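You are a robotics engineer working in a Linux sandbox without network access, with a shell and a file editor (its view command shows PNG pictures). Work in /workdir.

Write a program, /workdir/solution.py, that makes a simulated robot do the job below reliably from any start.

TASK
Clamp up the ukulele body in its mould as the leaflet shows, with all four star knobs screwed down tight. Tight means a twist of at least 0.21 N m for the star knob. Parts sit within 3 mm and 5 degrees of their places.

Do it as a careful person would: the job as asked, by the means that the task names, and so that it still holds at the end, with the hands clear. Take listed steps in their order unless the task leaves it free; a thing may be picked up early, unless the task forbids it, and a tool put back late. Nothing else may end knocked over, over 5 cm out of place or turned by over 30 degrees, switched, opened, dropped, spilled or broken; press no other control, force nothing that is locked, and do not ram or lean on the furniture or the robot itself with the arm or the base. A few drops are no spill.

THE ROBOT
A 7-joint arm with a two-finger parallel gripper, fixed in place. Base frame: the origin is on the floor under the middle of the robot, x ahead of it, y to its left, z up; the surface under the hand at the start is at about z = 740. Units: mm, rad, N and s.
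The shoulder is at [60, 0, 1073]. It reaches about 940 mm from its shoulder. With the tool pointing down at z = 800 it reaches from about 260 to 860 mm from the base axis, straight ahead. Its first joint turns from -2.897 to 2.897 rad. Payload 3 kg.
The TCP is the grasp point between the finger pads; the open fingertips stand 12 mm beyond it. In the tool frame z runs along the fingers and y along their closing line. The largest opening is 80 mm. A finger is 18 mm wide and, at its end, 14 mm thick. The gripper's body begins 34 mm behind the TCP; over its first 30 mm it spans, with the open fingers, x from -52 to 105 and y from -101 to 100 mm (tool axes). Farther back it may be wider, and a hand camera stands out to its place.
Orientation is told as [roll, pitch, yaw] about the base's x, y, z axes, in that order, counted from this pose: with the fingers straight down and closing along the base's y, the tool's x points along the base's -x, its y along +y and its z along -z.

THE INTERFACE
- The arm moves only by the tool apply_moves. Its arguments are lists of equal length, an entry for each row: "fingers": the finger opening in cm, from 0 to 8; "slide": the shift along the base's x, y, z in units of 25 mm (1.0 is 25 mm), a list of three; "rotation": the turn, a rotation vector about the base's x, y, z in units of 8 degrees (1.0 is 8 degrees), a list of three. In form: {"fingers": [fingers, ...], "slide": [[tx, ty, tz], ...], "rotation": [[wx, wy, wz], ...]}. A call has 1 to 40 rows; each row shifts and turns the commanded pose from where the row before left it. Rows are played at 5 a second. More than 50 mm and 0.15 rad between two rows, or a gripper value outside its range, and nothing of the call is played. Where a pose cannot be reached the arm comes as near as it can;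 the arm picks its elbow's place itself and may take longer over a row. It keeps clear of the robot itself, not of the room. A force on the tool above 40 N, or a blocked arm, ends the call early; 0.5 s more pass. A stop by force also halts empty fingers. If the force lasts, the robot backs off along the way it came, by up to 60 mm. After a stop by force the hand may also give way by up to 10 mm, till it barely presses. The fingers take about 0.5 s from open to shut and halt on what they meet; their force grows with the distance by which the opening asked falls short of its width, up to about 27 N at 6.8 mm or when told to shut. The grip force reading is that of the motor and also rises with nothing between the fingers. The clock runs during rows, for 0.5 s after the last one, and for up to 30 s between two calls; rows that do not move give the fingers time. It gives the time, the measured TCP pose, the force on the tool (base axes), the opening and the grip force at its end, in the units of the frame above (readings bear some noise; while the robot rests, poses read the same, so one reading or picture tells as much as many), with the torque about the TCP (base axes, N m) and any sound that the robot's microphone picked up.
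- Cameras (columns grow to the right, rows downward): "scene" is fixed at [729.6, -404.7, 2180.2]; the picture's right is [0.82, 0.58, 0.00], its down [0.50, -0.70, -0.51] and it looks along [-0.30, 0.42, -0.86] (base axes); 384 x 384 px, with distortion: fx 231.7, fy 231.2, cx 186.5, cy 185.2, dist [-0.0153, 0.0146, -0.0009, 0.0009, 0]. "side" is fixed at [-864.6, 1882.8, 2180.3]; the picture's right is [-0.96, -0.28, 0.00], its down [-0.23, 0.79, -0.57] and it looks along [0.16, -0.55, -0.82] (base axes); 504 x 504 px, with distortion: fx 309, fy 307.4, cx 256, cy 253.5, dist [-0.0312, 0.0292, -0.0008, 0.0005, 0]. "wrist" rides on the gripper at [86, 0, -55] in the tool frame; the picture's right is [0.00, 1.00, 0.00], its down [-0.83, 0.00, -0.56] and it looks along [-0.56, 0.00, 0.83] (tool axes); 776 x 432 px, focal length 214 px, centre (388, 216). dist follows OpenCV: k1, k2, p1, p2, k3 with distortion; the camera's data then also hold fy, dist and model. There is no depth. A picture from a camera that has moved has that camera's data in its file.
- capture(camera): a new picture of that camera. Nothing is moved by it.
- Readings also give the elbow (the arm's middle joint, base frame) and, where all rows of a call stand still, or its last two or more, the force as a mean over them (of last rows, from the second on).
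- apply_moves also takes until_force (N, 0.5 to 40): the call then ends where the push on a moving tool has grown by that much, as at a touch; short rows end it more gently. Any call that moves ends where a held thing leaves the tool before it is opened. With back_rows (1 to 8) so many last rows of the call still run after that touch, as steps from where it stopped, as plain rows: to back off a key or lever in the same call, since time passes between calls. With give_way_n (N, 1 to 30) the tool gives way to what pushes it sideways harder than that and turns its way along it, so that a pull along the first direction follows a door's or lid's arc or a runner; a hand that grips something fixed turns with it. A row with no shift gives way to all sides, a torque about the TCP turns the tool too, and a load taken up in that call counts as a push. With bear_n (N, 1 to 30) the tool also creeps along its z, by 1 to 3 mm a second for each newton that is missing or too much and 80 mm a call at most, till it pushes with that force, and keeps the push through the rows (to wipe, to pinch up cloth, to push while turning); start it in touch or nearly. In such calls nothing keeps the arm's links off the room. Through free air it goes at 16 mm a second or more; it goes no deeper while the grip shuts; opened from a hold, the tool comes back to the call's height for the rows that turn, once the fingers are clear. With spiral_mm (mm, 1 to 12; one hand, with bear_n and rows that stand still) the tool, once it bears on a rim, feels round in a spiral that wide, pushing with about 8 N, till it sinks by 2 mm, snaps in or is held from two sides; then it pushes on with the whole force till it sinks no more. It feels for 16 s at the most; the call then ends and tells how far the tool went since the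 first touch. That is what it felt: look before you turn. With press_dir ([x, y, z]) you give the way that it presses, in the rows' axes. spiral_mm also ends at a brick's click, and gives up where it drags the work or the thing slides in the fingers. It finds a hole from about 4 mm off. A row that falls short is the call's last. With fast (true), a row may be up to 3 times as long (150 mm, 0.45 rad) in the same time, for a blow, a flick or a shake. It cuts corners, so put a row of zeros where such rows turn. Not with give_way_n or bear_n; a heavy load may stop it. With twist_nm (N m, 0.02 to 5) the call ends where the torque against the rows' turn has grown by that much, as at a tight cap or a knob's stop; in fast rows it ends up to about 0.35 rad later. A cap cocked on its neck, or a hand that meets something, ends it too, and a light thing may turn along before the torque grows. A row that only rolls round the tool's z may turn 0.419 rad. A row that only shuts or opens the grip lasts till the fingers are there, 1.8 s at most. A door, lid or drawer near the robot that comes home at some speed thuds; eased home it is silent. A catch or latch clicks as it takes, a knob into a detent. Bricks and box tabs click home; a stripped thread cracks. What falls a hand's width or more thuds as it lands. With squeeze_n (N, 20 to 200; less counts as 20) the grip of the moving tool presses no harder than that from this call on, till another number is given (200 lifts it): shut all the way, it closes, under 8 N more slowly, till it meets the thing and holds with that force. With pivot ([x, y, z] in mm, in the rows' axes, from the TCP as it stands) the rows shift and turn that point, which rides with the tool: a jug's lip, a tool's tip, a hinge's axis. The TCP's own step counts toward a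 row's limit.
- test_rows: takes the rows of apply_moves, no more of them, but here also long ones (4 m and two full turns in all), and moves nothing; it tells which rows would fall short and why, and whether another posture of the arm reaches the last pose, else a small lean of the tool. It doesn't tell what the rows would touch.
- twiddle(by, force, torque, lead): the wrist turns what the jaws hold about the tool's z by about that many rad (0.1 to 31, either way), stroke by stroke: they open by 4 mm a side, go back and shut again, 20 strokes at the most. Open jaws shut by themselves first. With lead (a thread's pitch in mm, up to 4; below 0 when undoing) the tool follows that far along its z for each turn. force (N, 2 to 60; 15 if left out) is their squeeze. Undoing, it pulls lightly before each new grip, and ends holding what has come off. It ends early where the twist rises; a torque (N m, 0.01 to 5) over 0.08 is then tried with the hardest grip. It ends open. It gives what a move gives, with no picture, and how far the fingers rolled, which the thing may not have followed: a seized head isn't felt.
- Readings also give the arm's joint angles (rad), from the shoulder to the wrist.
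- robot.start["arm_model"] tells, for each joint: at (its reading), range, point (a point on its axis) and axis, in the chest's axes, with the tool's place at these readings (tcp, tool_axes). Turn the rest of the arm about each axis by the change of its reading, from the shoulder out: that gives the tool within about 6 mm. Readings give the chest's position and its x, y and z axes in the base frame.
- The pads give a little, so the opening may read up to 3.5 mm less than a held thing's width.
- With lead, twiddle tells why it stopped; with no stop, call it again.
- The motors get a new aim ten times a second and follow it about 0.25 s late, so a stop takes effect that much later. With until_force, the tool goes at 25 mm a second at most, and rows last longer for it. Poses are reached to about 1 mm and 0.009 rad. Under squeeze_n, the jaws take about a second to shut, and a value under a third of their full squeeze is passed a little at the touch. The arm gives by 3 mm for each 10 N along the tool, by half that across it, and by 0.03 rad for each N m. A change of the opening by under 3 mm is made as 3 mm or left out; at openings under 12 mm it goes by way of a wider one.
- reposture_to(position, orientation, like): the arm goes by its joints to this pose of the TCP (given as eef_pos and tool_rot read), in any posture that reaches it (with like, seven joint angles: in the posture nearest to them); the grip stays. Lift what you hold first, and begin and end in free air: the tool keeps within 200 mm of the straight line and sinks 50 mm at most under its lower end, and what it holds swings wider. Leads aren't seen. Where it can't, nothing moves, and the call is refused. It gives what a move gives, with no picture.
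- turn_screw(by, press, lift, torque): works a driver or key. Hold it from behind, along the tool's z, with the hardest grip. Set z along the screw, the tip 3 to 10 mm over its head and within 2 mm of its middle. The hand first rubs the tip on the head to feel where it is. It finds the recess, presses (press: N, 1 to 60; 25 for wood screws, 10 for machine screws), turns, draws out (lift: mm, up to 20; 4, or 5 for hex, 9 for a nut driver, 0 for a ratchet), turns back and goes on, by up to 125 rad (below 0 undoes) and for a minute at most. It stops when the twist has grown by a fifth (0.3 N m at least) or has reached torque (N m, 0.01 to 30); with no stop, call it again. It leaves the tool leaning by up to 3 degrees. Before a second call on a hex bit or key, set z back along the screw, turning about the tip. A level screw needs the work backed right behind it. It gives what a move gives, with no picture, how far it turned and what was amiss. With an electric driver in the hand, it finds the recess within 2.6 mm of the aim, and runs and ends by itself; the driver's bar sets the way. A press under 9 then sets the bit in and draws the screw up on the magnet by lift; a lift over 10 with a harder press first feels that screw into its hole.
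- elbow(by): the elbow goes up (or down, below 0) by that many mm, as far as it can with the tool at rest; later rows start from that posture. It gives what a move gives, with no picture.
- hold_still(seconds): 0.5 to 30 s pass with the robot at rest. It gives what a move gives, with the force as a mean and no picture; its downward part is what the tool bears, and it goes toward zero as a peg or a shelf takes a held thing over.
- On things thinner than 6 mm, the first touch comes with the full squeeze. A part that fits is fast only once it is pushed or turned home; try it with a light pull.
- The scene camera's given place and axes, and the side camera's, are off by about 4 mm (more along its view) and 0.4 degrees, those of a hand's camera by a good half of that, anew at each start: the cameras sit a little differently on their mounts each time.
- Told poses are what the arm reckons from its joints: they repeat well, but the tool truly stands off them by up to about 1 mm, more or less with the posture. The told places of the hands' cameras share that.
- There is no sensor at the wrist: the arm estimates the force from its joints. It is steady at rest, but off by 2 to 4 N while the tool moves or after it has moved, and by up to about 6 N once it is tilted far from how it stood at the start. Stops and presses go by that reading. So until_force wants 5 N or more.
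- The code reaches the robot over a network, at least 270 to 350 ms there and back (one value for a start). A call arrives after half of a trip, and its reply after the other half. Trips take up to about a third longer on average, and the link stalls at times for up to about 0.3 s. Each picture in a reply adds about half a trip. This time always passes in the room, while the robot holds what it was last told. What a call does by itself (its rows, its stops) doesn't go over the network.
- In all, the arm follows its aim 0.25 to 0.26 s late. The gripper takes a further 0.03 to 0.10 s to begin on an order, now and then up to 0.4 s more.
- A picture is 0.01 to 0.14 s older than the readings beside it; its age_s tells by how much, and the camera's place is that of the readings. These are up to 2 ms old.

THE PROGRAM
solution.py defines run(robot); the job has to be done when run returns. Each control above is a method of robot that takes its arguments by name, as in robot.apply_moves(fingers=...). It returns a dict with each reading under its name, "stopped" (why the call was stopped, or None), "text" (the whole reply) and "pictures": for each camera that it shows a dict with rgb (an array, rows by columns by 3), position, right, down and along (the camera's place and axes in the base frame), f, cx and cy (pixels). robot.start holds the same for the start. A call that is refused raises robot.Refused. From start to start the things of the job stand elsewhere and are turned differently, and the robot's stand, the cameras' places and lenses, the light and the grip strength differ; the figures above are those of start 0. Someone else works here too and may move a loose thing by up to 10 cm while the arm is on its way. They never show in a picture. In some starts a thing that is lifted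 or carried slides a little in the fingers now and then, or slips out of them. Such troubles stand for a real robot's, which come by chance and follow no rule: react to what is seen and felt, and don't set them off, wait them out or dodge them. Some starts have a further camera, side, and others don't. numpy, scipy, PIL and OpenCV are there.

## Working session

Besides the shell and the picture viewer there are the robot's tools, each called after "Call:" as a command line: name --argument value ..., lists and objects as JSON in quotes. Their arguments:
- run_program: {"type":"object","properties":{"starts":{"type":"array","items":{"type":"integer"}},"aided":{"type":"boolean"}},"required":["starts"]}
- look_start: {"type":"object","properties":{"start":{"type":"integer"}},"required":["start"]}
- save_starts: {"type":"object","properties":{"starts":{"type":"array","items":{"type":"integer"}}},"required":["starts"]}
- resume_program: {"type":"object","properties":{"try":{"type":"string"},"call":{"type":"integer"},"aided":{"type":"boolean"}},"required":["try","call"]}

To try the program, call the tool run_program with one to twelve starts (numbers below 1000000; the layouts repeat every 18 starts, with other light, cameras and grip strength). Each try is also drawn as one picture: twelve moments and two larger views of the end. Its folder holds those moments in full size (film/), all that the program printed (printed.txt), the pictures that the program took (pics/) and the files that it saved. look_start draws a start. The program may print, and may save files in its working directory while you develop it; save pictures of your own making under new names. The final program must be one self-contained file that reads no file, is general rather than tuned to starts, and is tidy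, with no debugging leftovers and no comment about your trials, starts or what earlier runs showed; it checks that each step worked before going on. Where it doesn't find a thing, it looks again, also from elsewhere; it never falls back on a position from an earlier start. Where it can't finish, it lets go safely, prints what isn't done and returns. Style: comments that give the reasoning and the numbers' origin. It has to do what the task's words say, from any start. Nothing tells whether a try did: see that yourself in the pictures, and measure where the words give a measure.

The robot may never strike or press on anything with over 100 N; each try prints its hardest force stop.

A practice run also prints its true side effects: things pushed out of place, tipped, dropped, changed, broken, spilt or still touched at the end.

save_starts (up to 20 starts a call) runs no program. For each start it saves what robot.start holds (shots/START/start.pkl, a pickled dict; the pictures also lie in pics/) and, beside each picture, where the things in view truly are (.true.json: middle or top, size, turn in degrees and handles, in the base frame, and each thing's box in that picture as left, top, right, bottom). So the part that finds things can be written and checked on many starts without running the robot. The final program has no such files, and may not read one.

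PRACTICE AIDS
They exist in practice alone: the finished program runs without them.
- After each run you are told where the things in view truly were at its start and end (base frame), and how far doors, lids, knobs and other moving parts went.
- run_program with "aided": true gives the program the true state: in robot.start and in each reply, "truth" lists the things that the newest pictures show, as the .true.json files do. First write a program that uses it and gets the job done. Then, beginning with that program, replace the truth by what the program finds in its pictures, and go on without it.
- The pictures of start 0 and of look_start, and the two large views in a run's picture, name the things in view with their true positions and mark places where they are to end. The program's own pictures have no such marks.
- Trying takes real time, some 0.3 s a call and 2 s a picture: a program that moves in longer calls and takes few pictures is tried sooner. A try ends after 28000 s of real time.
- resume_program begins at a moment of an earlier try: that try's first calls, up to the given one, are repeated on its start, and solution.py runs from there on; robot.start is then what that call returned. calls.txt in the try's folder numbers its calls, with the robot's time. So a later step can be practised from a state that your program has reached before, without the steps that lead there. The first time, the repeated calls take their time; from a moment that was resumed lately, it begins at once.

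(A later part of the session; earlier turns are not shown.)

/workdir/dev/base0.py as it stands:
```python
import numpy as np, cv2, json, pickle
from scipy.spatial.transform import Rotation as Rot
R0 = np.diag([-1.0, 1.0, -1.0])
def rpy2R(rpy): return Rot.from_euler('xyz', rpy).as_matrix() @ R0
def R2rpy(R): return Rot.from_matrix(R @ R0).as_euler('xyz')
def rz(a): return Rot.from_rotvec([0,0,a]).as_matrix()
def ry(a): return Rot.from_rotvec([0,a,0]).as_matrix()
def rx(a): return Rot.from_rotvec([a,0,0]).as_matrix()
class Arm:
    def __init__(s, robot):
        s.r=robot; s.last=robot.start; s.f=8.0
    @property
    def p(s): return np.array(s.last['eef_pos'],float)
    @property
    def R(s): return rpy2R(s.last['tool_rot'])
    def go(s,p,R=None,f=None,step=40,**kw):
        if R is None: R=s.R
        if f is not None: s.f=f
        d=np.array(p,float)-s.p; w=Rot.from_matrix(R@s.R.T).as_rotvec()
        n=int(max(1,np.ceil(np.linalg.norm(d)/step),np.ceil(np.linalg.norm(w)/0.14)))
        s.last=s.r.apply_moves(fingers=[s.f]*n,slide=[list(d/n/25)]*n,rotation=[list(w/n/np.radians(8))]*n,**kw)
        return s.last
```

View /workdir/v/a.png

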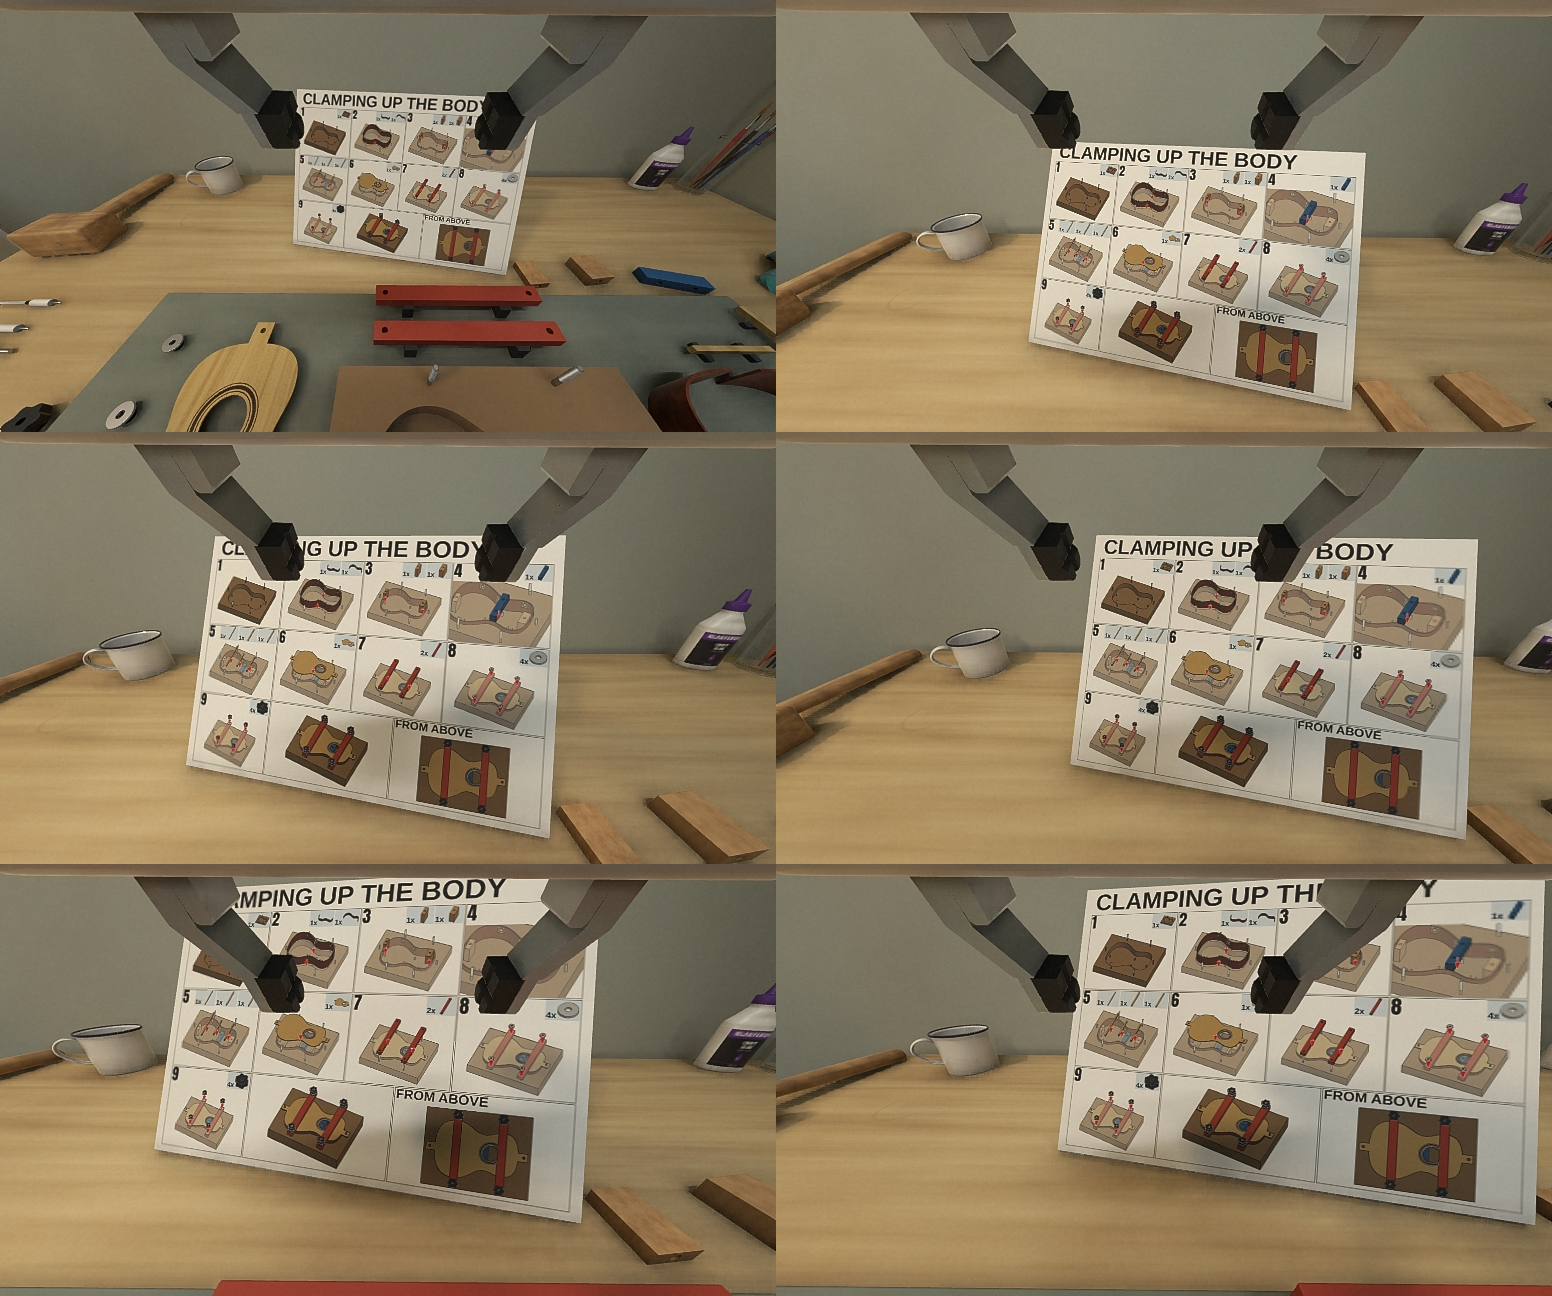

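```bash
cd /workdir; cat dev/base0.py > solution.py; cat >> solution.py <<'EOF'
def run(robot):
    a=Arm(robot)
    yaw=np.radians(-10); n=np.array([np.cos(yaw),np.sin(yaw),0]); u=np.array([-n[1],n[0],0])
    c=np.array([835,94,740.])
    def face(l,z): return c+u*l-n*96.5*(1005-z)/265+np.array([0,0,z-740])
    fn=-n*np.cos(.35)+np.array([0,0,np.sin(.35)])
    a.go([600,100,1060],rz(yaw)@ry(-0.5)@R0)
    for z,pt,ls in [(990,-1.1,[130,45,-50,-150]),(910,-1.0,[-150,-50,50,150]),(850,-0.7,[120,0,-130])]:
        for l in ls:
            r=a.go(face(l,z)+fn*36,rz(yaw)@ry(pt)@R0); print(r['eef_pos'],r['tool_rot'],r['stopped'])
            robot.capture(camera='wrist')
    a.go([600,100,1000],R0)
EOF
```

```text
(no output)
```

Call:
run_program --starts '[0]'

```text
start 0: the program ran to its end; ended at 27 s after 24 calls; force stops 0; side effects: none; picture: runs/003_start0/film.png
truly, at the start (base frame, mm): bent side middle [427.0, -322.0, 778.0], turned 180.0 degrees; bent side middle [427.0, -208.0, 778.0], turned 180.0 degrees; neck block middle [712.0, -249.0, 751.0], turned -167.0 degrees; tail block middle [705.0, -140.0, 747.0], turned -85.0 degrees; waist spreader middle [692.0, -382.0, 749.0], turned -101.0 degrees; medium brace middle [575.0, -408.0, 766.0], turned -90.0 degrees; short brace middle [575.0, -325.0, 766.0], turned 0.0 degrees; long brace middle [395.0, -408.0, 766.0], turned -90.0 degrees; soundboard middle [460.0, 288.0, 768.0], turned 0.0 degrees; clamp bar middle [585.0, 20.0, 787.0], turned 0.0 degrees; clamp bar middle [637.0, 20.0, 787.0], turned 0.0 degrees; thick washer middle [510.0, 402.0, 764.0], turned -90.0 degrees; thick washer middle [580.0, 402.0, 764.0], turned -90.0 degrees; body mould middle [428.0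, 20.0, 800.0], turned -90.0 degrees; mould workboard middle [475.0, 20.0, 759.0], turned -90.0 degrees
truly, at the end (base frame, mm): bent side middle [427.0, -322.0, 778.0], turned 180.0 degrees; bent side middle [427.0, -208.0, 778.0], turned 180.0 degrees; neck block middle [712.0, -249.0, 751.0], turned -167.0 degrees; tail block middle [705.0, -140.0, 747.0], turned -85.0 degrees; waist spreader middle [692.0, -382.0, 749.0], turned -101.0 degrees; medium brace middle [575.0, -408.0, 766.0], turned -90.0 degrees; short brace middle [575.0, -325.0, 766.0], turned 0.0 degrees; long brace middle [395.0, -408.0, 766.0], turned -90.0 degrees; soundboard middle [460.0, 288.0, 768.0], turned 0.0 degrees; clamp bar middle [585.0, 20.0, 787.0], turned 0.0 degrees; clamp bar middle [637.0, 20.0, 787.0], turned 0.0 degrees; thick washer middle [510.0, 402.0, 764.0], turned -90.0 degrees; thick washer middle [580.0, 402.0, 764.0], turned -90.0 degrees; star knob middle [459.0, 501.0, 753.0], turned 167.0 degrees; star knob middle [505.0, 508.0, 749.0], turned 105.0 degrees; mould leaflet middle [835.0, 94.0, 873.0], turned -100.0 degrees
[818.6, 227.8, 1002.5] [0.003, -1.099, -0.176] None
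[804.1, 146.7, 1002.4] [0.0, -1.105, -0.171] None
[787.8, 50.2, 1002.4] [0.0, -1.106, -0.171] None
[770.0, -46.2, 1002.9] [-0.002, -1.094, -0.178] None
[742.0, -42.5, 922.0] [-0.007, -1.007, -0.171] None
[758.1, 55.4, 921.6] [0.007, -0.998, -0.178] None
[776.6, 155.5, 921.9] [0.005, -0.996, -0.178] None
[793.6, 253.3, 922.0] [-0.009, -1.0, -0.169] None
[767.0, 227.5, 863.2] [0.004, -0.7, -0.178] None
[746.2, 109.9, 862.4] [0.005, -0.701, -0.178] None
[723.8, -17.8, 862.5] [-0.004, -0.696, -0.171] None
```

```bash
cd /workdir; python3 -c "
import cv2,numpy as np,glob
fs=sorted(glob.glob('runs/003_start0/pics/*wrist.png'))[1:]
print(fs)
ims=[cv2.imread(f)[::-1,::-1][130:,130:650] for f in fs]
ims=[cv2.resize(i,None,fx=1.5,fy=1.5,interpolation=cv2.INTER_CUBIC) for i in ims]
cv2.imwrite(f'v/a.png',np.vstack([np.hstack(ims[k:k+2]) for k in (0,2)]))
cv2.imwrite(f'v/b.png',np.vstack([np.hstack(ims[k:k+2]) for k in (4,6)]))
"
```

```text
['runs/003_start0/pics/003_wrist.png', 'runs/003_start0/pics/006_wrist.png', 'runs/003_start0/pics/008_wrist.png', 'runs/003_start0/pics/010_wrist.png', 'runs/003_start0/pics/013_wrist.png', 'runs/003_start0/pics/015_wrist.png', 'runs/003_start0/pics/017_wrist.png', 'runs/003_start0/pics/020_wrist.png', 'runs/003_start0/pics/022_wrist.png', 'runs/003_start0/pics/024_wrist.png', 'runs/003_start0/pics/027_wrist.png']
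```

View /workdir/v/a.png

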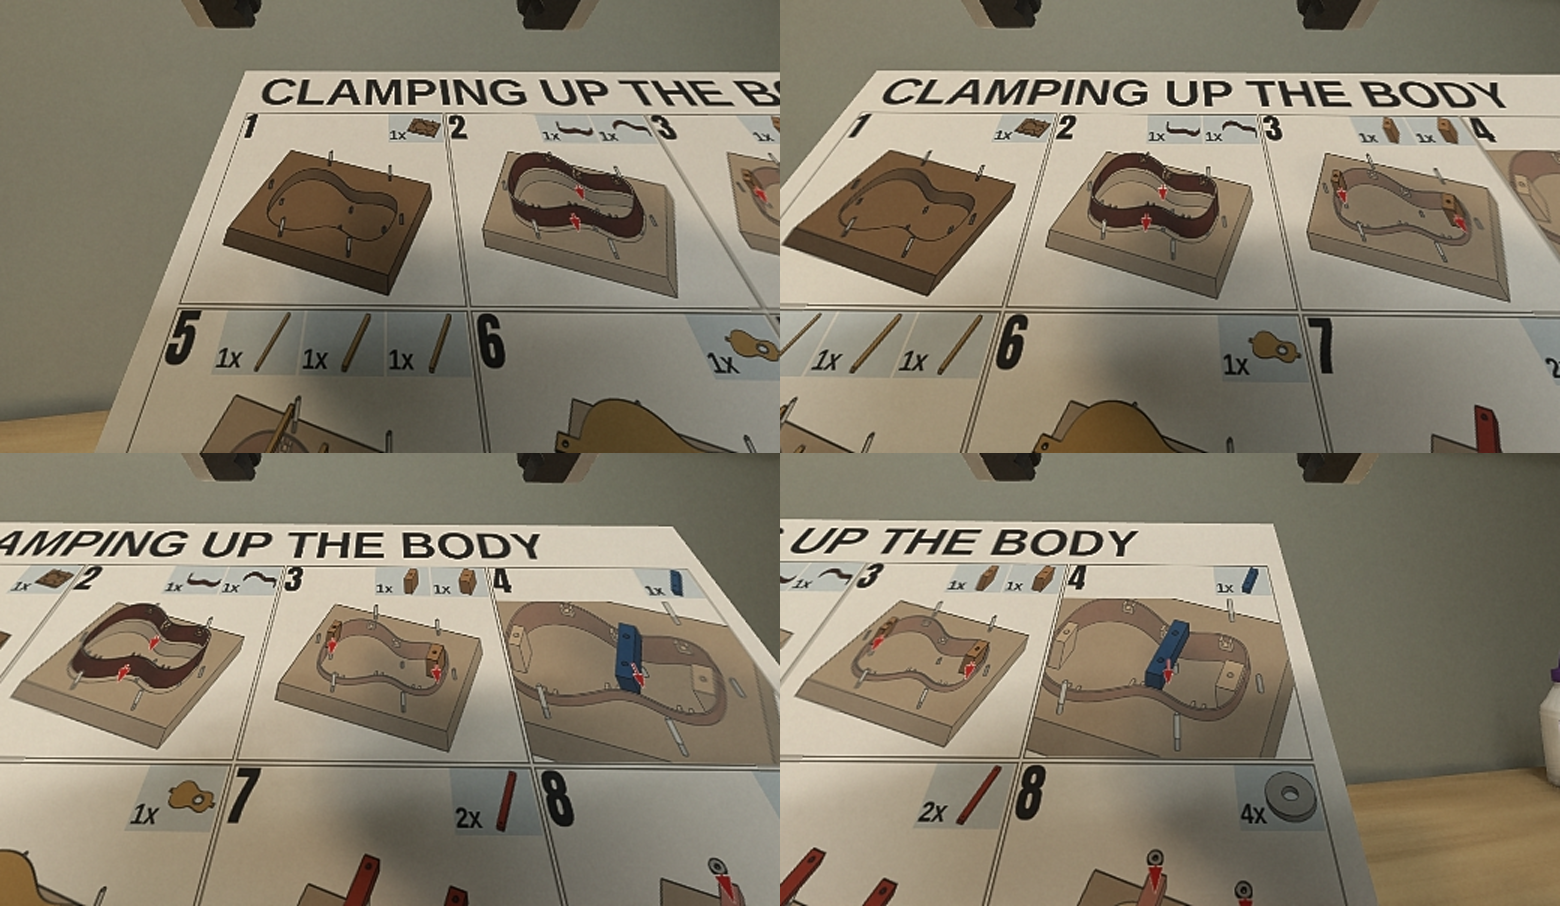

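View /workdir/v/b.png

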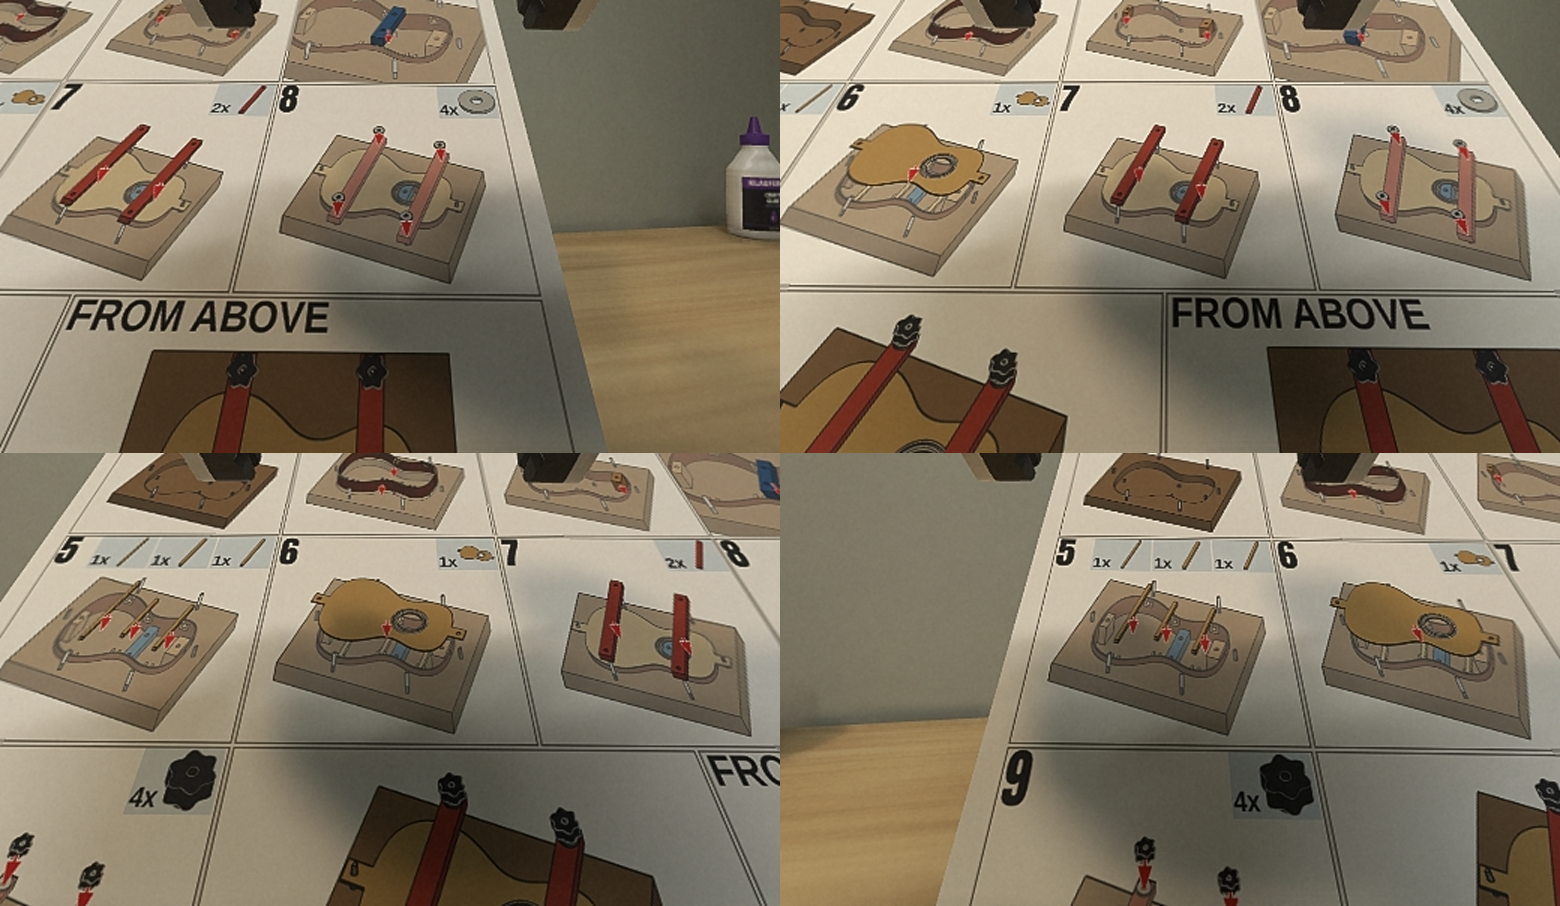

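```bash
cd /workdir; python3 -c "
import pickle,numpy as np,sys
sys.path.insert(0,'dev')
from base0 import *
np.set_printoptions(precision=3,suppress=True)
for i in range(18):
    s=pickle.load(open(f'shots/{i}/start.pkl','rb'))
    R=rpy2R(s['tool_rot']);w=s['pictures']['wrist']
    print(i,R.T@(w['position']-s['eef_pos']),R.T@w['along'],R.T@w['right'],w['f'],w['cx'],w['cy'],w['rgb'].shape,[k for k in w if k in('dist','fy')], s['pictures']['scene']['position'],s['pictures']['scene']['f'])
"; python3 -c "
import cv2
print(cv2.imread('/workdir/runs/003_start0/film.png').shape); import glob; print([(f,cv2.imread(f).shape) for f in sorted(glob.glob('/workdir/runs/003_start0/film/*'))][:3])"
```

```text
0 [ 86.4  -0.4 -55.3] [-0.563 -0.002  0.827] [-0.001  1.     0.002] 214.1 388.0 216.0 (432, 776, 3) [] [ 729.6 -404.7 2180.2] 231.7
1 [ 86.502  -0.727 -55.3  ] [-0.562 -0.002  0.827] [-0.002  1.     0.   ] 214.1 388.0 216.0 (432, 776, 3) [] [-2260.   1168.6  2076.2] 337.6
2 [ 84.8  -1.5 -55.6] [-0.562 -0.001  0.827] [-0.002  1.    -0.001] 214.1 388.0 216.0 (432, 776, 3) [] [-1911.5   490.   2132.9] 295.3
3 [ 84.3    -0.416 -55.2  ] [-0.562  0.002  0.827] [ 0.002  1.    -0.001] 214.1 388.0 216.0 (432, 776, 3) [] [ 738.5 -369.4 2129.6] 242.9
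4 [ 86.211   1.4   -55.328] [-0.564 -0.001  0.826] [-0.001  1.    -0.   ] 214.1 388.0 216.0 (432, 776, 3) [] [-908.3 2027.4 1861.1] 268.2
5 [ 84.7   0.5 -55.3] [-0.562  0.001  0.827] [-0.     1.    -0.001] 214.1 388.0 216.0 (432, 776, 3) [] [-1785.9   822.7  2204. ] 273.3
6 [ 85.   -1.2 -55.6] [-0.563  0.002  0.827] [ 0.002  1.    -0.001] 214.1 388.0 216.0 (432, 776, 3) [] [-2358.4   641.3  2072.9] 335.1
7 [ 86.801  -0.226 -55.5  ] [-0.561  0.     0.828] [0.001 1.    0.   ] 214.1 388.0 216.0 (432, 776, 3) [] [-2137.8   758.9  1863.3] 273.1
8 [ 84.1     0.611 -55.499] [-0.563 -0.001  0.826] [-0.001  1.     0.   ] 214.1 388.0 216.0 (432, 776, 3) [] [-692.9 2020.7 2163.3] 270.7
9 [ 85.012  -1.    -55.73 ] [-0.562 -0.001  0.827] [-0.001  1.     0.001] 214.1 388.0 216.0 (432, 776, 3) [] [-1845.9   499.6  2232.4] 277.4
10 [ 84.589   1.    -55.569] [-0.563  0.     0.827] [ 0.  1. -0.] 214.1 388.0 216.0 (432, 776, 3) [] [-1784.9   919.5  2212.3] 263.1
11 [ 85.3  -1.3 -55.2] [-0.562  0.001  0.827] [ 0.001  1.    -0.   ] 214.1 388.0 216.0 (432, 776, 3) [] [-1883.3   561.2  2183.9] 300.5
12 [ 84.452   0.922 -55.616] [-0.562  0.001  0.827] [-0.     1.    -0.001] 214.1 388.0 216.0 (432, 776, 3) [] [-459.7 1807.1 2311.8] 242.4
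13 [ 86.6  -0.6 -55.2] [-0.561 -0.001  0.828] [-0.001  1.     0.001] 214.1 388.0 216.0 (432, 776, 3) [] [-560.7 2006.7 2072.1] 273.3
14 [ 84.5   0.6 -55.4] [-0.561 -0.001  0.828] [-0.002  1.    -0.   ] 214.1 388.0 216.0 (432, 776, 3) [] [ 920.8 -267.3 2138.9] 244.6
15 [ 85.7     1.111 -55.298] [-0.562  0.001  0.827] [ 0.     1.    -0.001] 214.1 388.0 216.0 (432, 776, 3) [] [ 424.6 -596.1 2312. ] 233.5
16 [ 84.6    -0.155 -55.3  ] [-0.563 -0.     0.827] [0. 1. 0.] 214.1 388.0 216.0 (432, 776, 3) [] [-985.5 2226.2 2307.3] 333.0
17 [ 85.198   0.87  -55.1  ] [-0.564 -0.001  0.826] [0.    1.    0.001] 214.1 388.0 216.0 (432, 776, 3) [] [-767.3 1896.  2273.5] 241.1
(1000, 1280, 3)
[('/workdir/runs/003_start0/film/00_0s.png', (400, 640, 3)), ('/workdir/runs/003_start0/film/01_0s.png', (400, 640, 3)), ('/workdir/runs/003_start0/film/02_7s.png', (400, 640, 3))]
```

View /workdir/runs/003_start0/film.png

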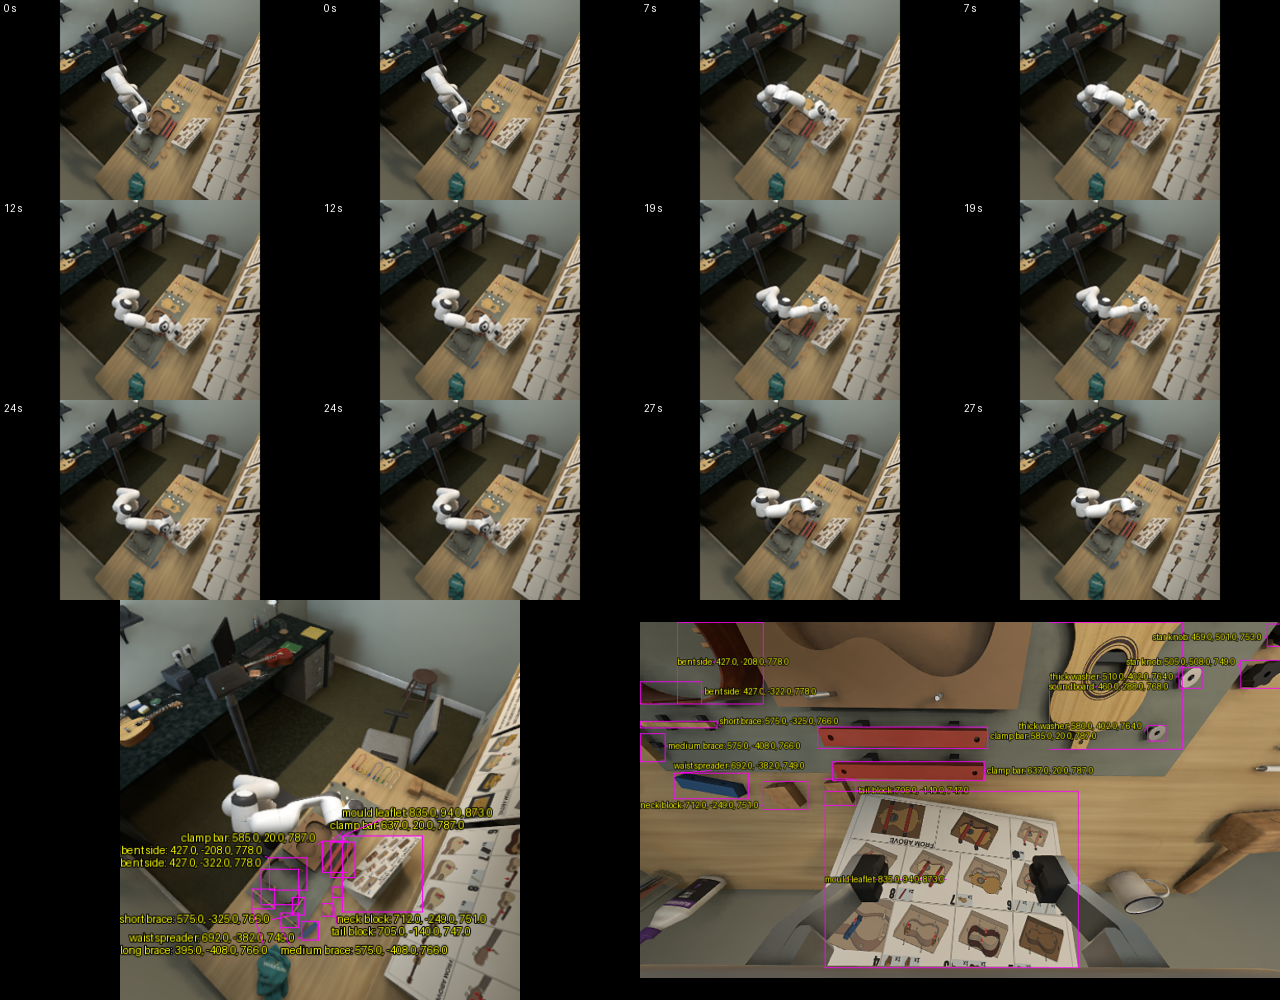

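```bash
cd /workdir; cat dev/base0.py > solution.py; cat >> solution.py <<'EOF'
CAM=np.array([85.4,0,-55.4])
def run(robot):
    a=Arm(robot); log=[]
    def view(c,yaw=0,pitch=0.597,f=None):
        R=rz(yaw)@ry(pitch)@R0
        p=np.array(c,float)-R@CAM
        r=a.go(p,R,f=f); 
        r=a.go(p,R,f=f)
        q=robot.capture(camera='wrist')
        log.append(dict(r={k:v for k,v in r.items() if k!='pictures'},pic=q['pictures']['wrist'],truth=q.get('truth')))
        print(len(log)-1,c,yaw,pitch,np.round(a.p-p,1),r['stopped'])
    for y in (-380,-265,-140,20,160,290,420,520):
        view([440,y,1020],0,0.5)
    for y in (420,290,160,20,-140,-265,-380):
        view([560,y,1000],0,0.5)
    view([680,-380,930],0,0.5);view([680,-250,930],0,0.5);view([670,-140,930],0,0.5)
    view([560,-200,1000],0,0.3)
    for c in ([430,20,985],[430,-60,985],[430,100,985]):
        view(c,0,0.597)
    for yaw in (-1.57,-0.8,0.8,1.57):
        for c in ([430,20,1000],):
            view(c,yaw,0.45)
    for c in ([360,-265,940],[430,-265,940],[500,-265,940],[430,-208,940],[430,-322,940]):
        view(c,0,0.597)
    for yaw in (-1.57,1.57):
        view([430,-265,960],yaw,0.4)
    pickle.dump(log,open('scan.pkl','wb'))
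EOF
```

```text
(no output)
```

Call:
run_program --starts '[0]' --aided true

```text
start 0: the program ran to its end; ended at 120 s after 99 calls; force stops 0; side effects: none; picture: runs/004_start0/film.png
truly, at the start (base frame, mm): bent side middle [427.0, -322.0, 778.0], turned 180.0 degrees; bent side middle [427.0, -208.0, 778.0], turned 180.0 degrees; neck block middle [712.0, -249.0, 751.0], turned -167.0 degrees; tail block middle [705.0, -140.0, 747.0], turned -85.0 degrees; waist spreader middle [692.0, -382.0, 749.0], turned -101.0 degrees; medium brace middle [575.0, -408.0, 766.0], turned -90.0 degrees; short brace middle [575.0, -325.0, 766.0], turned 0.0 degrees; long brace middle [395.0, -408.0, 766.0], turned -90.0 degrees; soundboard middle [460.0, 288.0, 768.0], turned 0.0 degrees; clamp bar middle [585.0, 20.0, 787.0], turned 0.0 degrees; clamp bar middle [637.0, 20.0, 787.0], turned 0.0 degrees; thick washer middle [510.0, 402.0, 764.0], turned -90.0 degrees; thick washer middle [580.0, 402.0, 764.0], turned -90.0 degrees; body mould middle [428.0, 20.0, 800.0], turned -90.0 degrees; mould workboard middle [475.0, 20.0, 759.0], turned -90.0 degrees
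truly, at the end (base frame, mm): bent side middle [427.0, -322.0, 778.0], turned 180.0 degrees; bent side middle [427.0, -208.0, 778.0], turned 180.0 degrees; neck block middle [712.0, -249.0, 751.0], turned -167.0 degrees; tail block middle [705.0, -140.0, 747.0], turned -85.0 degrees; waist spreader middle [692.0, -382.0, 749.0], turned -101.0 degrees; medium brace middle [575.0, -408.0, 766.0], turned -90.0 degrees; short brace middle [575.0, -325.0, 766.0], turned 0.0 degrees; long brace middle [395.0, -408.0, 766.0], turned -90.0 degrees; soundboard middle [460.0, 288.0, 768.0], turned 0.0 degrees; clamp bar middle [585.0, 20.0, 787.0], turned 0.0 degrees; clamp bar middle [637.0, 20.0, 787.0], turned 0.0 degrees; body mould middle [428.0, 20.0, 800.0], turned -90.0 degrees; mould workboard middle [475.0, 20.0, 759.0], turned -90.0 degrees
0 [440, -380, 1020] 0 0.5 [ 0.3  0.  -0. ] None
1 [440, -265, 1020] 0 0.5 [ 0.1 -0.7 -0. ] None
2 [440, -140, 1020] 0 0.5 [-0.4  0.   0.3] None
3 [440, 20, 1020] 0 0.5 [-0.2 -0.5  0.3] None
4 [440, 160, 1020] 0 0.5 [-0.7 -0.4 -0.4] None
5 [440, 290, 1020] 0 0.5 [ 0.1 -0.4  0.3] None
6 [440, 420, 1020] 0 0.5 [ 0.  -0.3 -0. ] None
7 [440, 520, 1020] 0 0.5 [-1.   0.1  0.2] None
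8 [560, 420, 1000] 0 0.5 [-0.7  0.7  0.5] None
9 [560, 290, 1000] 0 0.5 [-0.2  0.9  0.1] None
10 [560, 160, 1000] 0 0.5 [-0.1  0.3 -0.5] None
11 [560, 20, 1000] 0 0.5 [ 0.1 -0.6 -0.4] None
12 [560, -140, 1000] 0 0.5 [0.8 1.  0.1] None
13 [560, -265, 1000] 0 0.5 [-0.9  0.6 -0.2] None
14 [560, -380, 1000] 0 0.5 [-0.5 -0.9 -0.4] None
15 [680, -380, 930] 0 0.5 [-65.1   0.1  35.5] None
16 [680, -250, 930] 0 0.5 [-20.3 -33.3   9.6] None
17 [670, -140, 930] 0 0.5 [ 0.  -0.4  0.2] None
18 [560, -200, 1000] 0 0.3 [0.3 0.8 0.3] None
19 [430, 20, 985] 0 0.597 [0.3 0.  0.2] None
20 [430, -60, 985] 0 0.597 [0.2 0.3 0.5] None
21 [430, 100, 985] 0 0.597 [ 0.1  0.6 -0.2] None
22 [430, 20, 1000] -1.57 0.45 [ 0.5  0.  -0.4] None
23 [430, 20, 1000] -0.8 0.45 [ 0.1 -0.1 -0.3] None
24 [430, 20, 1000] 0.8 0.45 [0.3 0.6 0.4] None
25 [430, 20, 1000] 1.57 0.45 [ 0.2 -1.  -0.2] None
26 [360, -265, 940] 0 0.597 [0.  0.6 0.3] None
27 [430, -265, 940] 0 0.597 [-0.7 -0.3 -0.4] None
28 [500, -265, 940] 0 0.597 [ 0.6 -0.4  0.2] None
29 [430, -208, 940] 0 0.597 [0.4 0.5 0.3] None
30 [430, -322, 940] 0 0.597 [0.1 0.8 0.2] None
31 [430, -265, 960] -1.57 0.4 [-0.4 -0.3  0.2] None
32 [430, -265, 960] 1.57 0.4 [  1.3 -30.    1.3] None
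```

```bash
cd /workdir; ls runs/004_start0 | head; cat > dev/vis.py <<'EOF'
import pickle,cv2,numpy as np
def bgr(p): return np.ascontiguousarray(p['rgb'][:,:,::-1])
def proj(p,X):
    d=np.asarray(X,float)-p['position']
    z=d@p['along']
    return np.stack([p['cx']+p['f']*(d@p['right'])/z,p['cy']+p['f']*(d@p['down'])/z],-1)
def crop(p,X,w,h,s,gamma=1.0):
    c=proj(p,X)
    M=np.array([[1/s,0,c[0]-w/2/s],[0,1/s,c[1]-h/2/s]])
    im=cv2.warpAffine(bgr(p),M,(w,h),flags=cv2.INTER_CUBIC|cv2.WARP_INVERSE_MAP)
    return (255*(im/255.)**gamma).astype(np.uint8)
def grid(ims,n):
    ims=list(ims)
    while len(ims)%n: ims.append(ims[0]*0)
    return np.vstack([np.hstack(ims[k:k+n]) for k in range(0,len(ims),n)])
EOF
python3 -c "
import sys; sys.path.insert(0,'dev')
from vis import *
L=pickle.load(open('runs/004_start0/scan.pkl','rb'))
cv2.imwrite('v/a.png',grid([crop(L[19]['pic'],[428,20,790],760,620,2.0,.8),crop(L[27]['pic'],[428,-265,790],760,620,1.6,.6),crop(L[22]['pic'],[428,20,790],760,620,2.0,.8),crop(L[31]['pic'],[428,-265,790],760,620,1.8,.6)],2))
"
```

```text
calls.txt
film
film.png
pics
printed.txt
scan.pkl
solution.py
```

View /workdir/v/a.png

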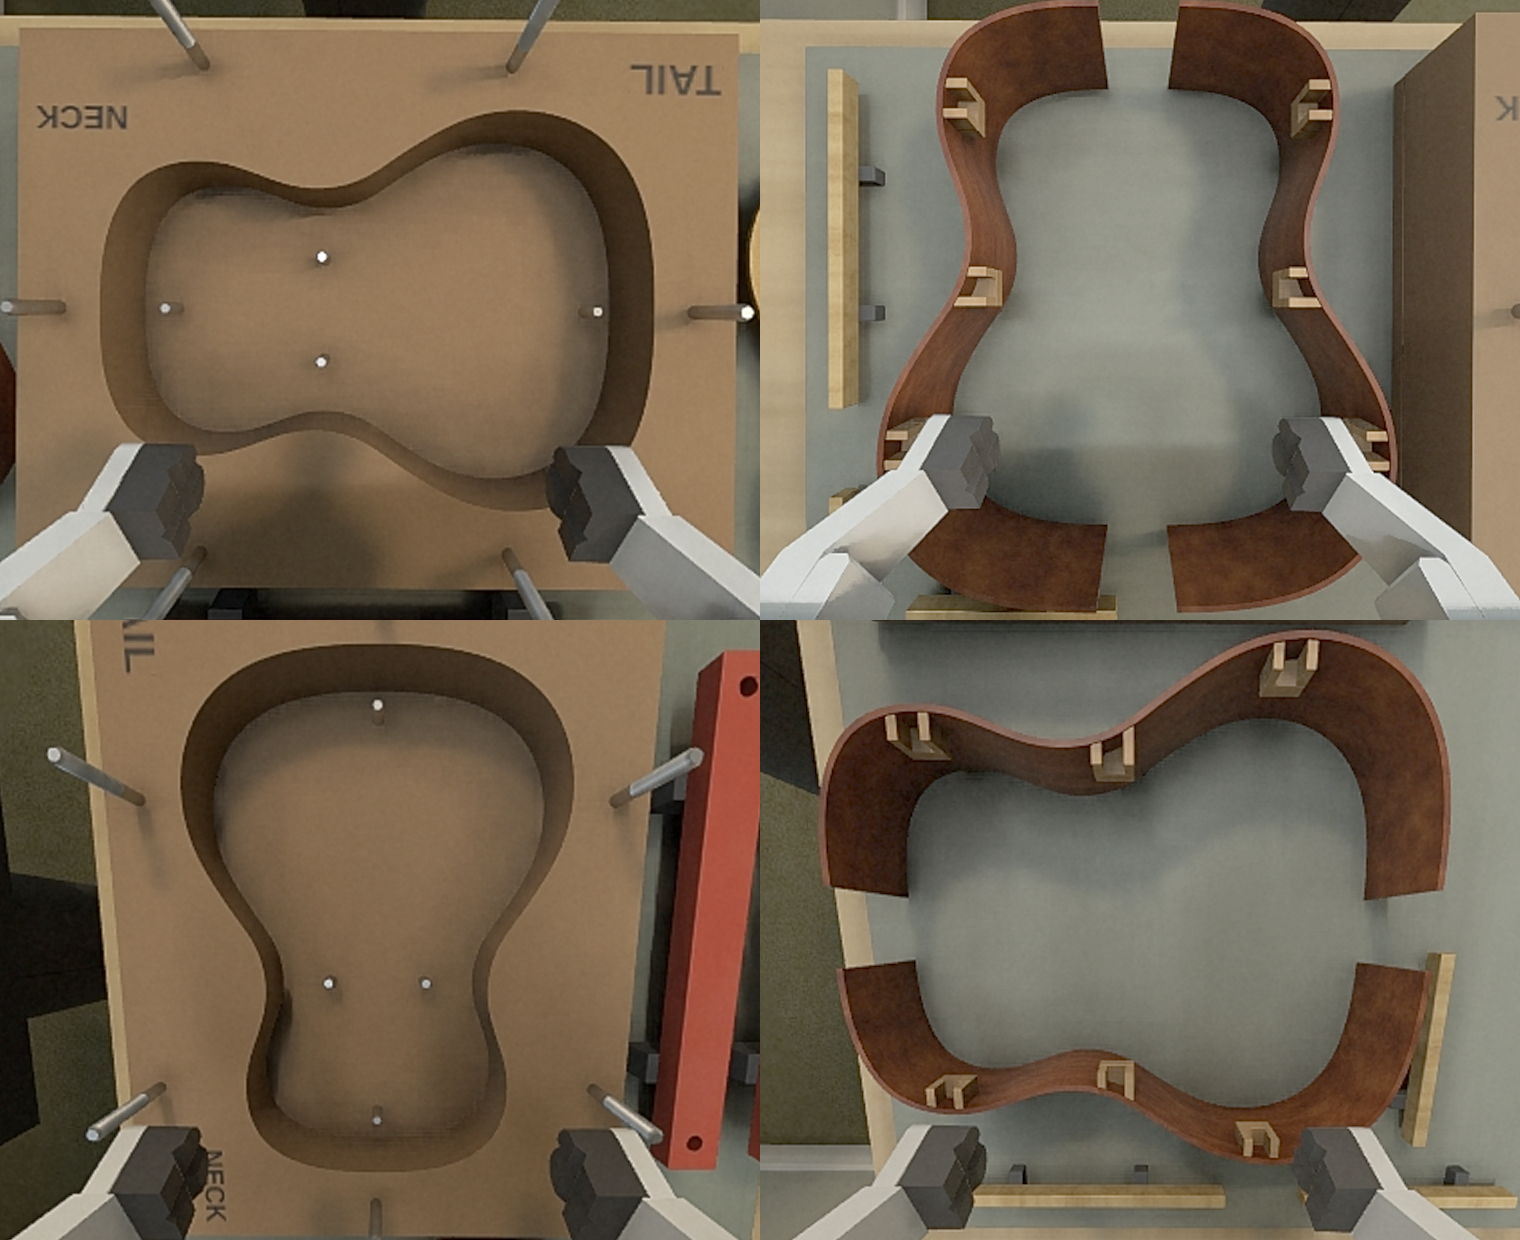

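```bash
cd /workdir; python3 -c "
import sys; sys.path.insert(0,'dev')
from vis import *
L=pickle.load(open('runs/004_start0/scan.pkl','rb'))
cv2.imwrite('v/a.png',grid([crop(L[5]['pic'],[460,320,770],760,620,2.2,.8),crop(L[7]['pic'],[480,470,760],760,620,3,.7),crop(L[11]['pic'],[610,20,790],760,400,2.6,.8).repeat(1,0)[:400].tolist() and crop(L[11]['pic'],[610,20,790],760,620,2.8,.8),crop(L[16]['pic'],[670,-290,750],760,620,1.9,.7)],2))
for l in L:
  for t in l['truth']:
    if t['name']=='star knob': print(t)
" | sort -u
```

```text
{'name': 'star knob', 'centre': [292.0, 440.0, 762.0], 'size': [30.0, 26.0, 19.0], 'yaw': 130.0, 'tilt': 0, 'foot_top_z': [753.0, 772.0]}
{'name': 'star knob', 'centre': [357.0, 494.0, 752.0], 'size': [30.0, 26.0, 19.0], 'yaw': -86.0, 'tilt': 43, 'foot_top_z': [733.0, 772.0]}
```

View /workdir/v/a.png

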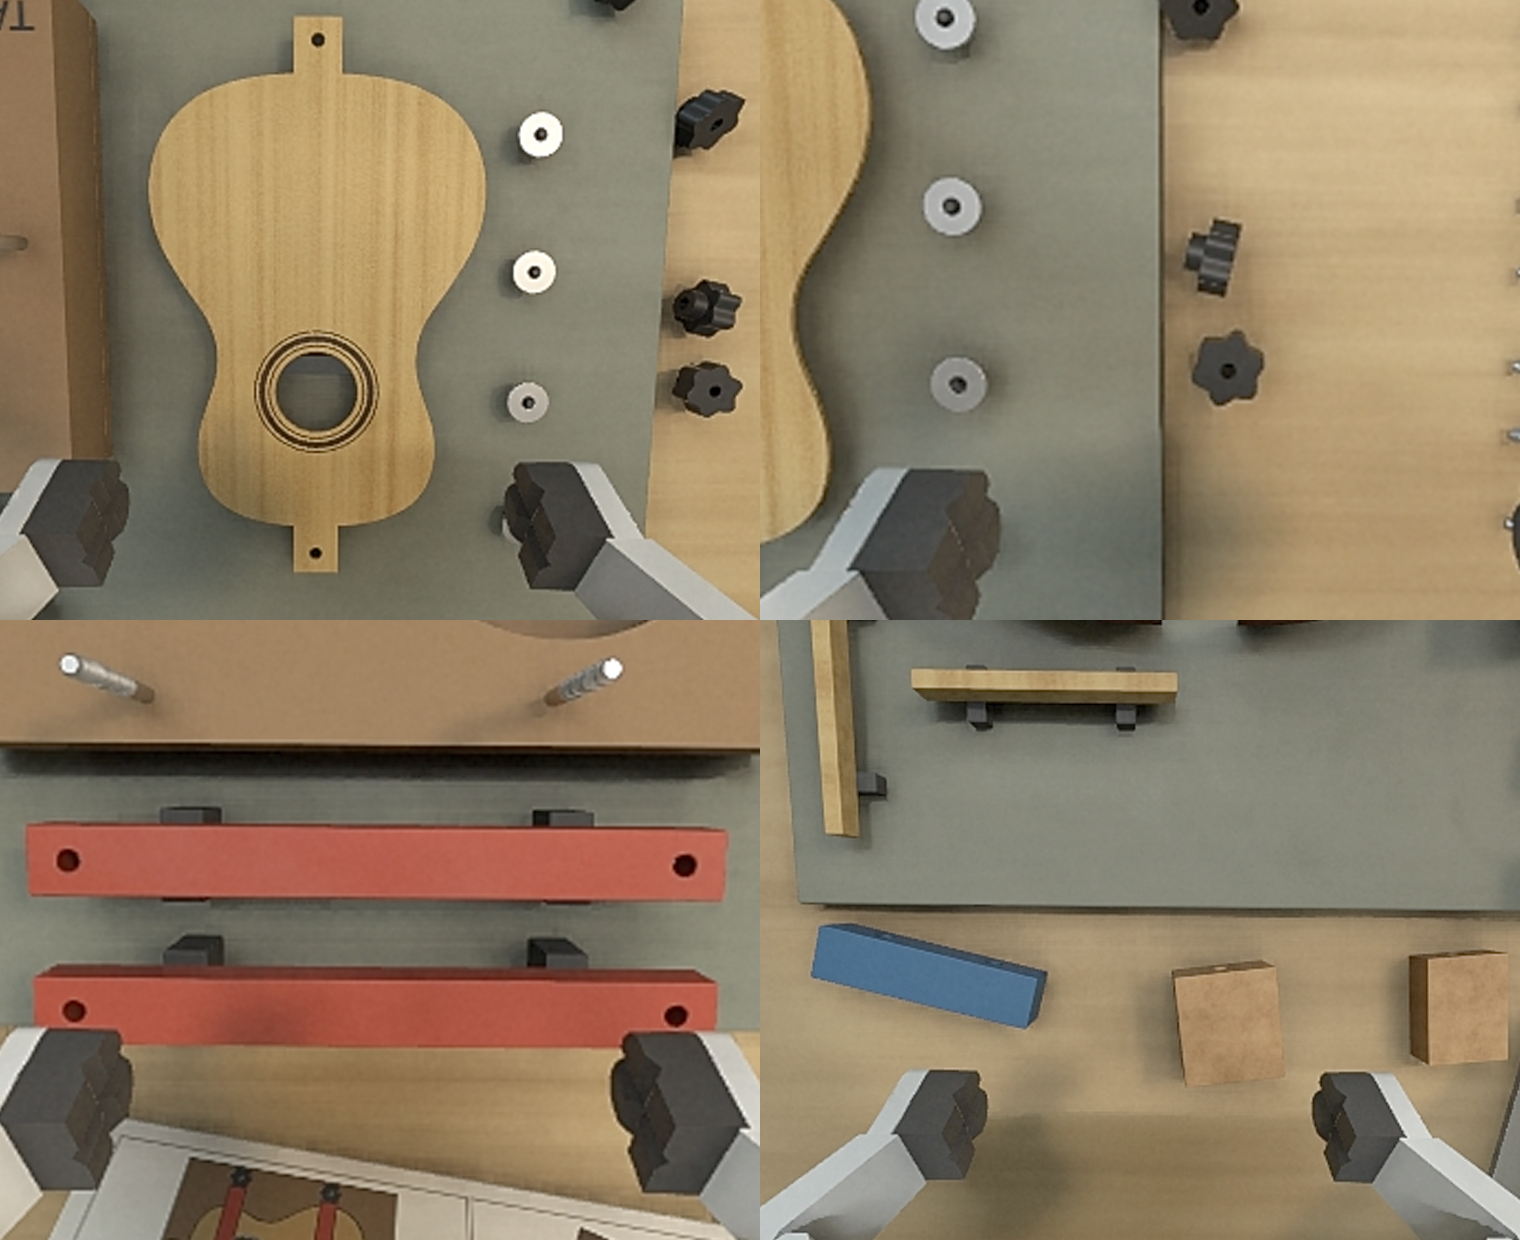

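```bash
cd /workdir; cat dev/base0.py > solution.py; cat >> solution.py <<'EOF'
def run(robot):
    np.set_printoptions(precision=4,suppress=True)
    a=Arm(robot); log=[]
    a.go([450,0,950],R0)
    def mv(d=(0,0,0),w=(0,0,0),f=8,n=1,pad=0,**kw):
        r=robot.apply_moves(fingers=[f]*(n+pad),slide=[list(np.array(d)/25/n)]*n+[[0,0,0]]*pad,rotation=[list(np.array(w)/np.radians(8)/n)]*n+[[0,0,0]]*pad,**kw); a.last=r
        print(d,w,r['t'],r['eef_pos'],r['tool_rot'],r['force'],r['joint angles'],r['opening'],r['stopped'])
    mv();mv()
    for i in range(5): mv((0.3,0,0))
    for i in range(5): mv((-0.3,0,0))
    for i in range(4): mv((0,0.3,0))
    for i in range(4): mv((0,0,-0.3))
    for i in range(4): mv(w=(0,0,0.003))
    for i in range(4): mv(w=(0.003,0,0))
    for i in range(3): mv((20,0,0));mv((-20,0,0))
    for i in range(2): mv((0,0,20),pad=4);mv((0,0,-20),pad=4)
    a.go([450,290,900],R0)
    for f in (8,4,2,1,0):
        mv(f=f,pad=3); robot.capture(camera='wrist')
    a.go([400,-150,1200],R0,f=8)
    a.go([450,-250,1450],ry(-1.4)@R0,f=8)
    a.go([430,-250,1750],ry(-2.0)@R0,f=8)
    print(a.last['text'])
    for k in range(4):
        robot.capture(camera='scene'); mv(w=a.R[:,2]*0.8,n=6)
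EOF
```

```text
(no output)
```

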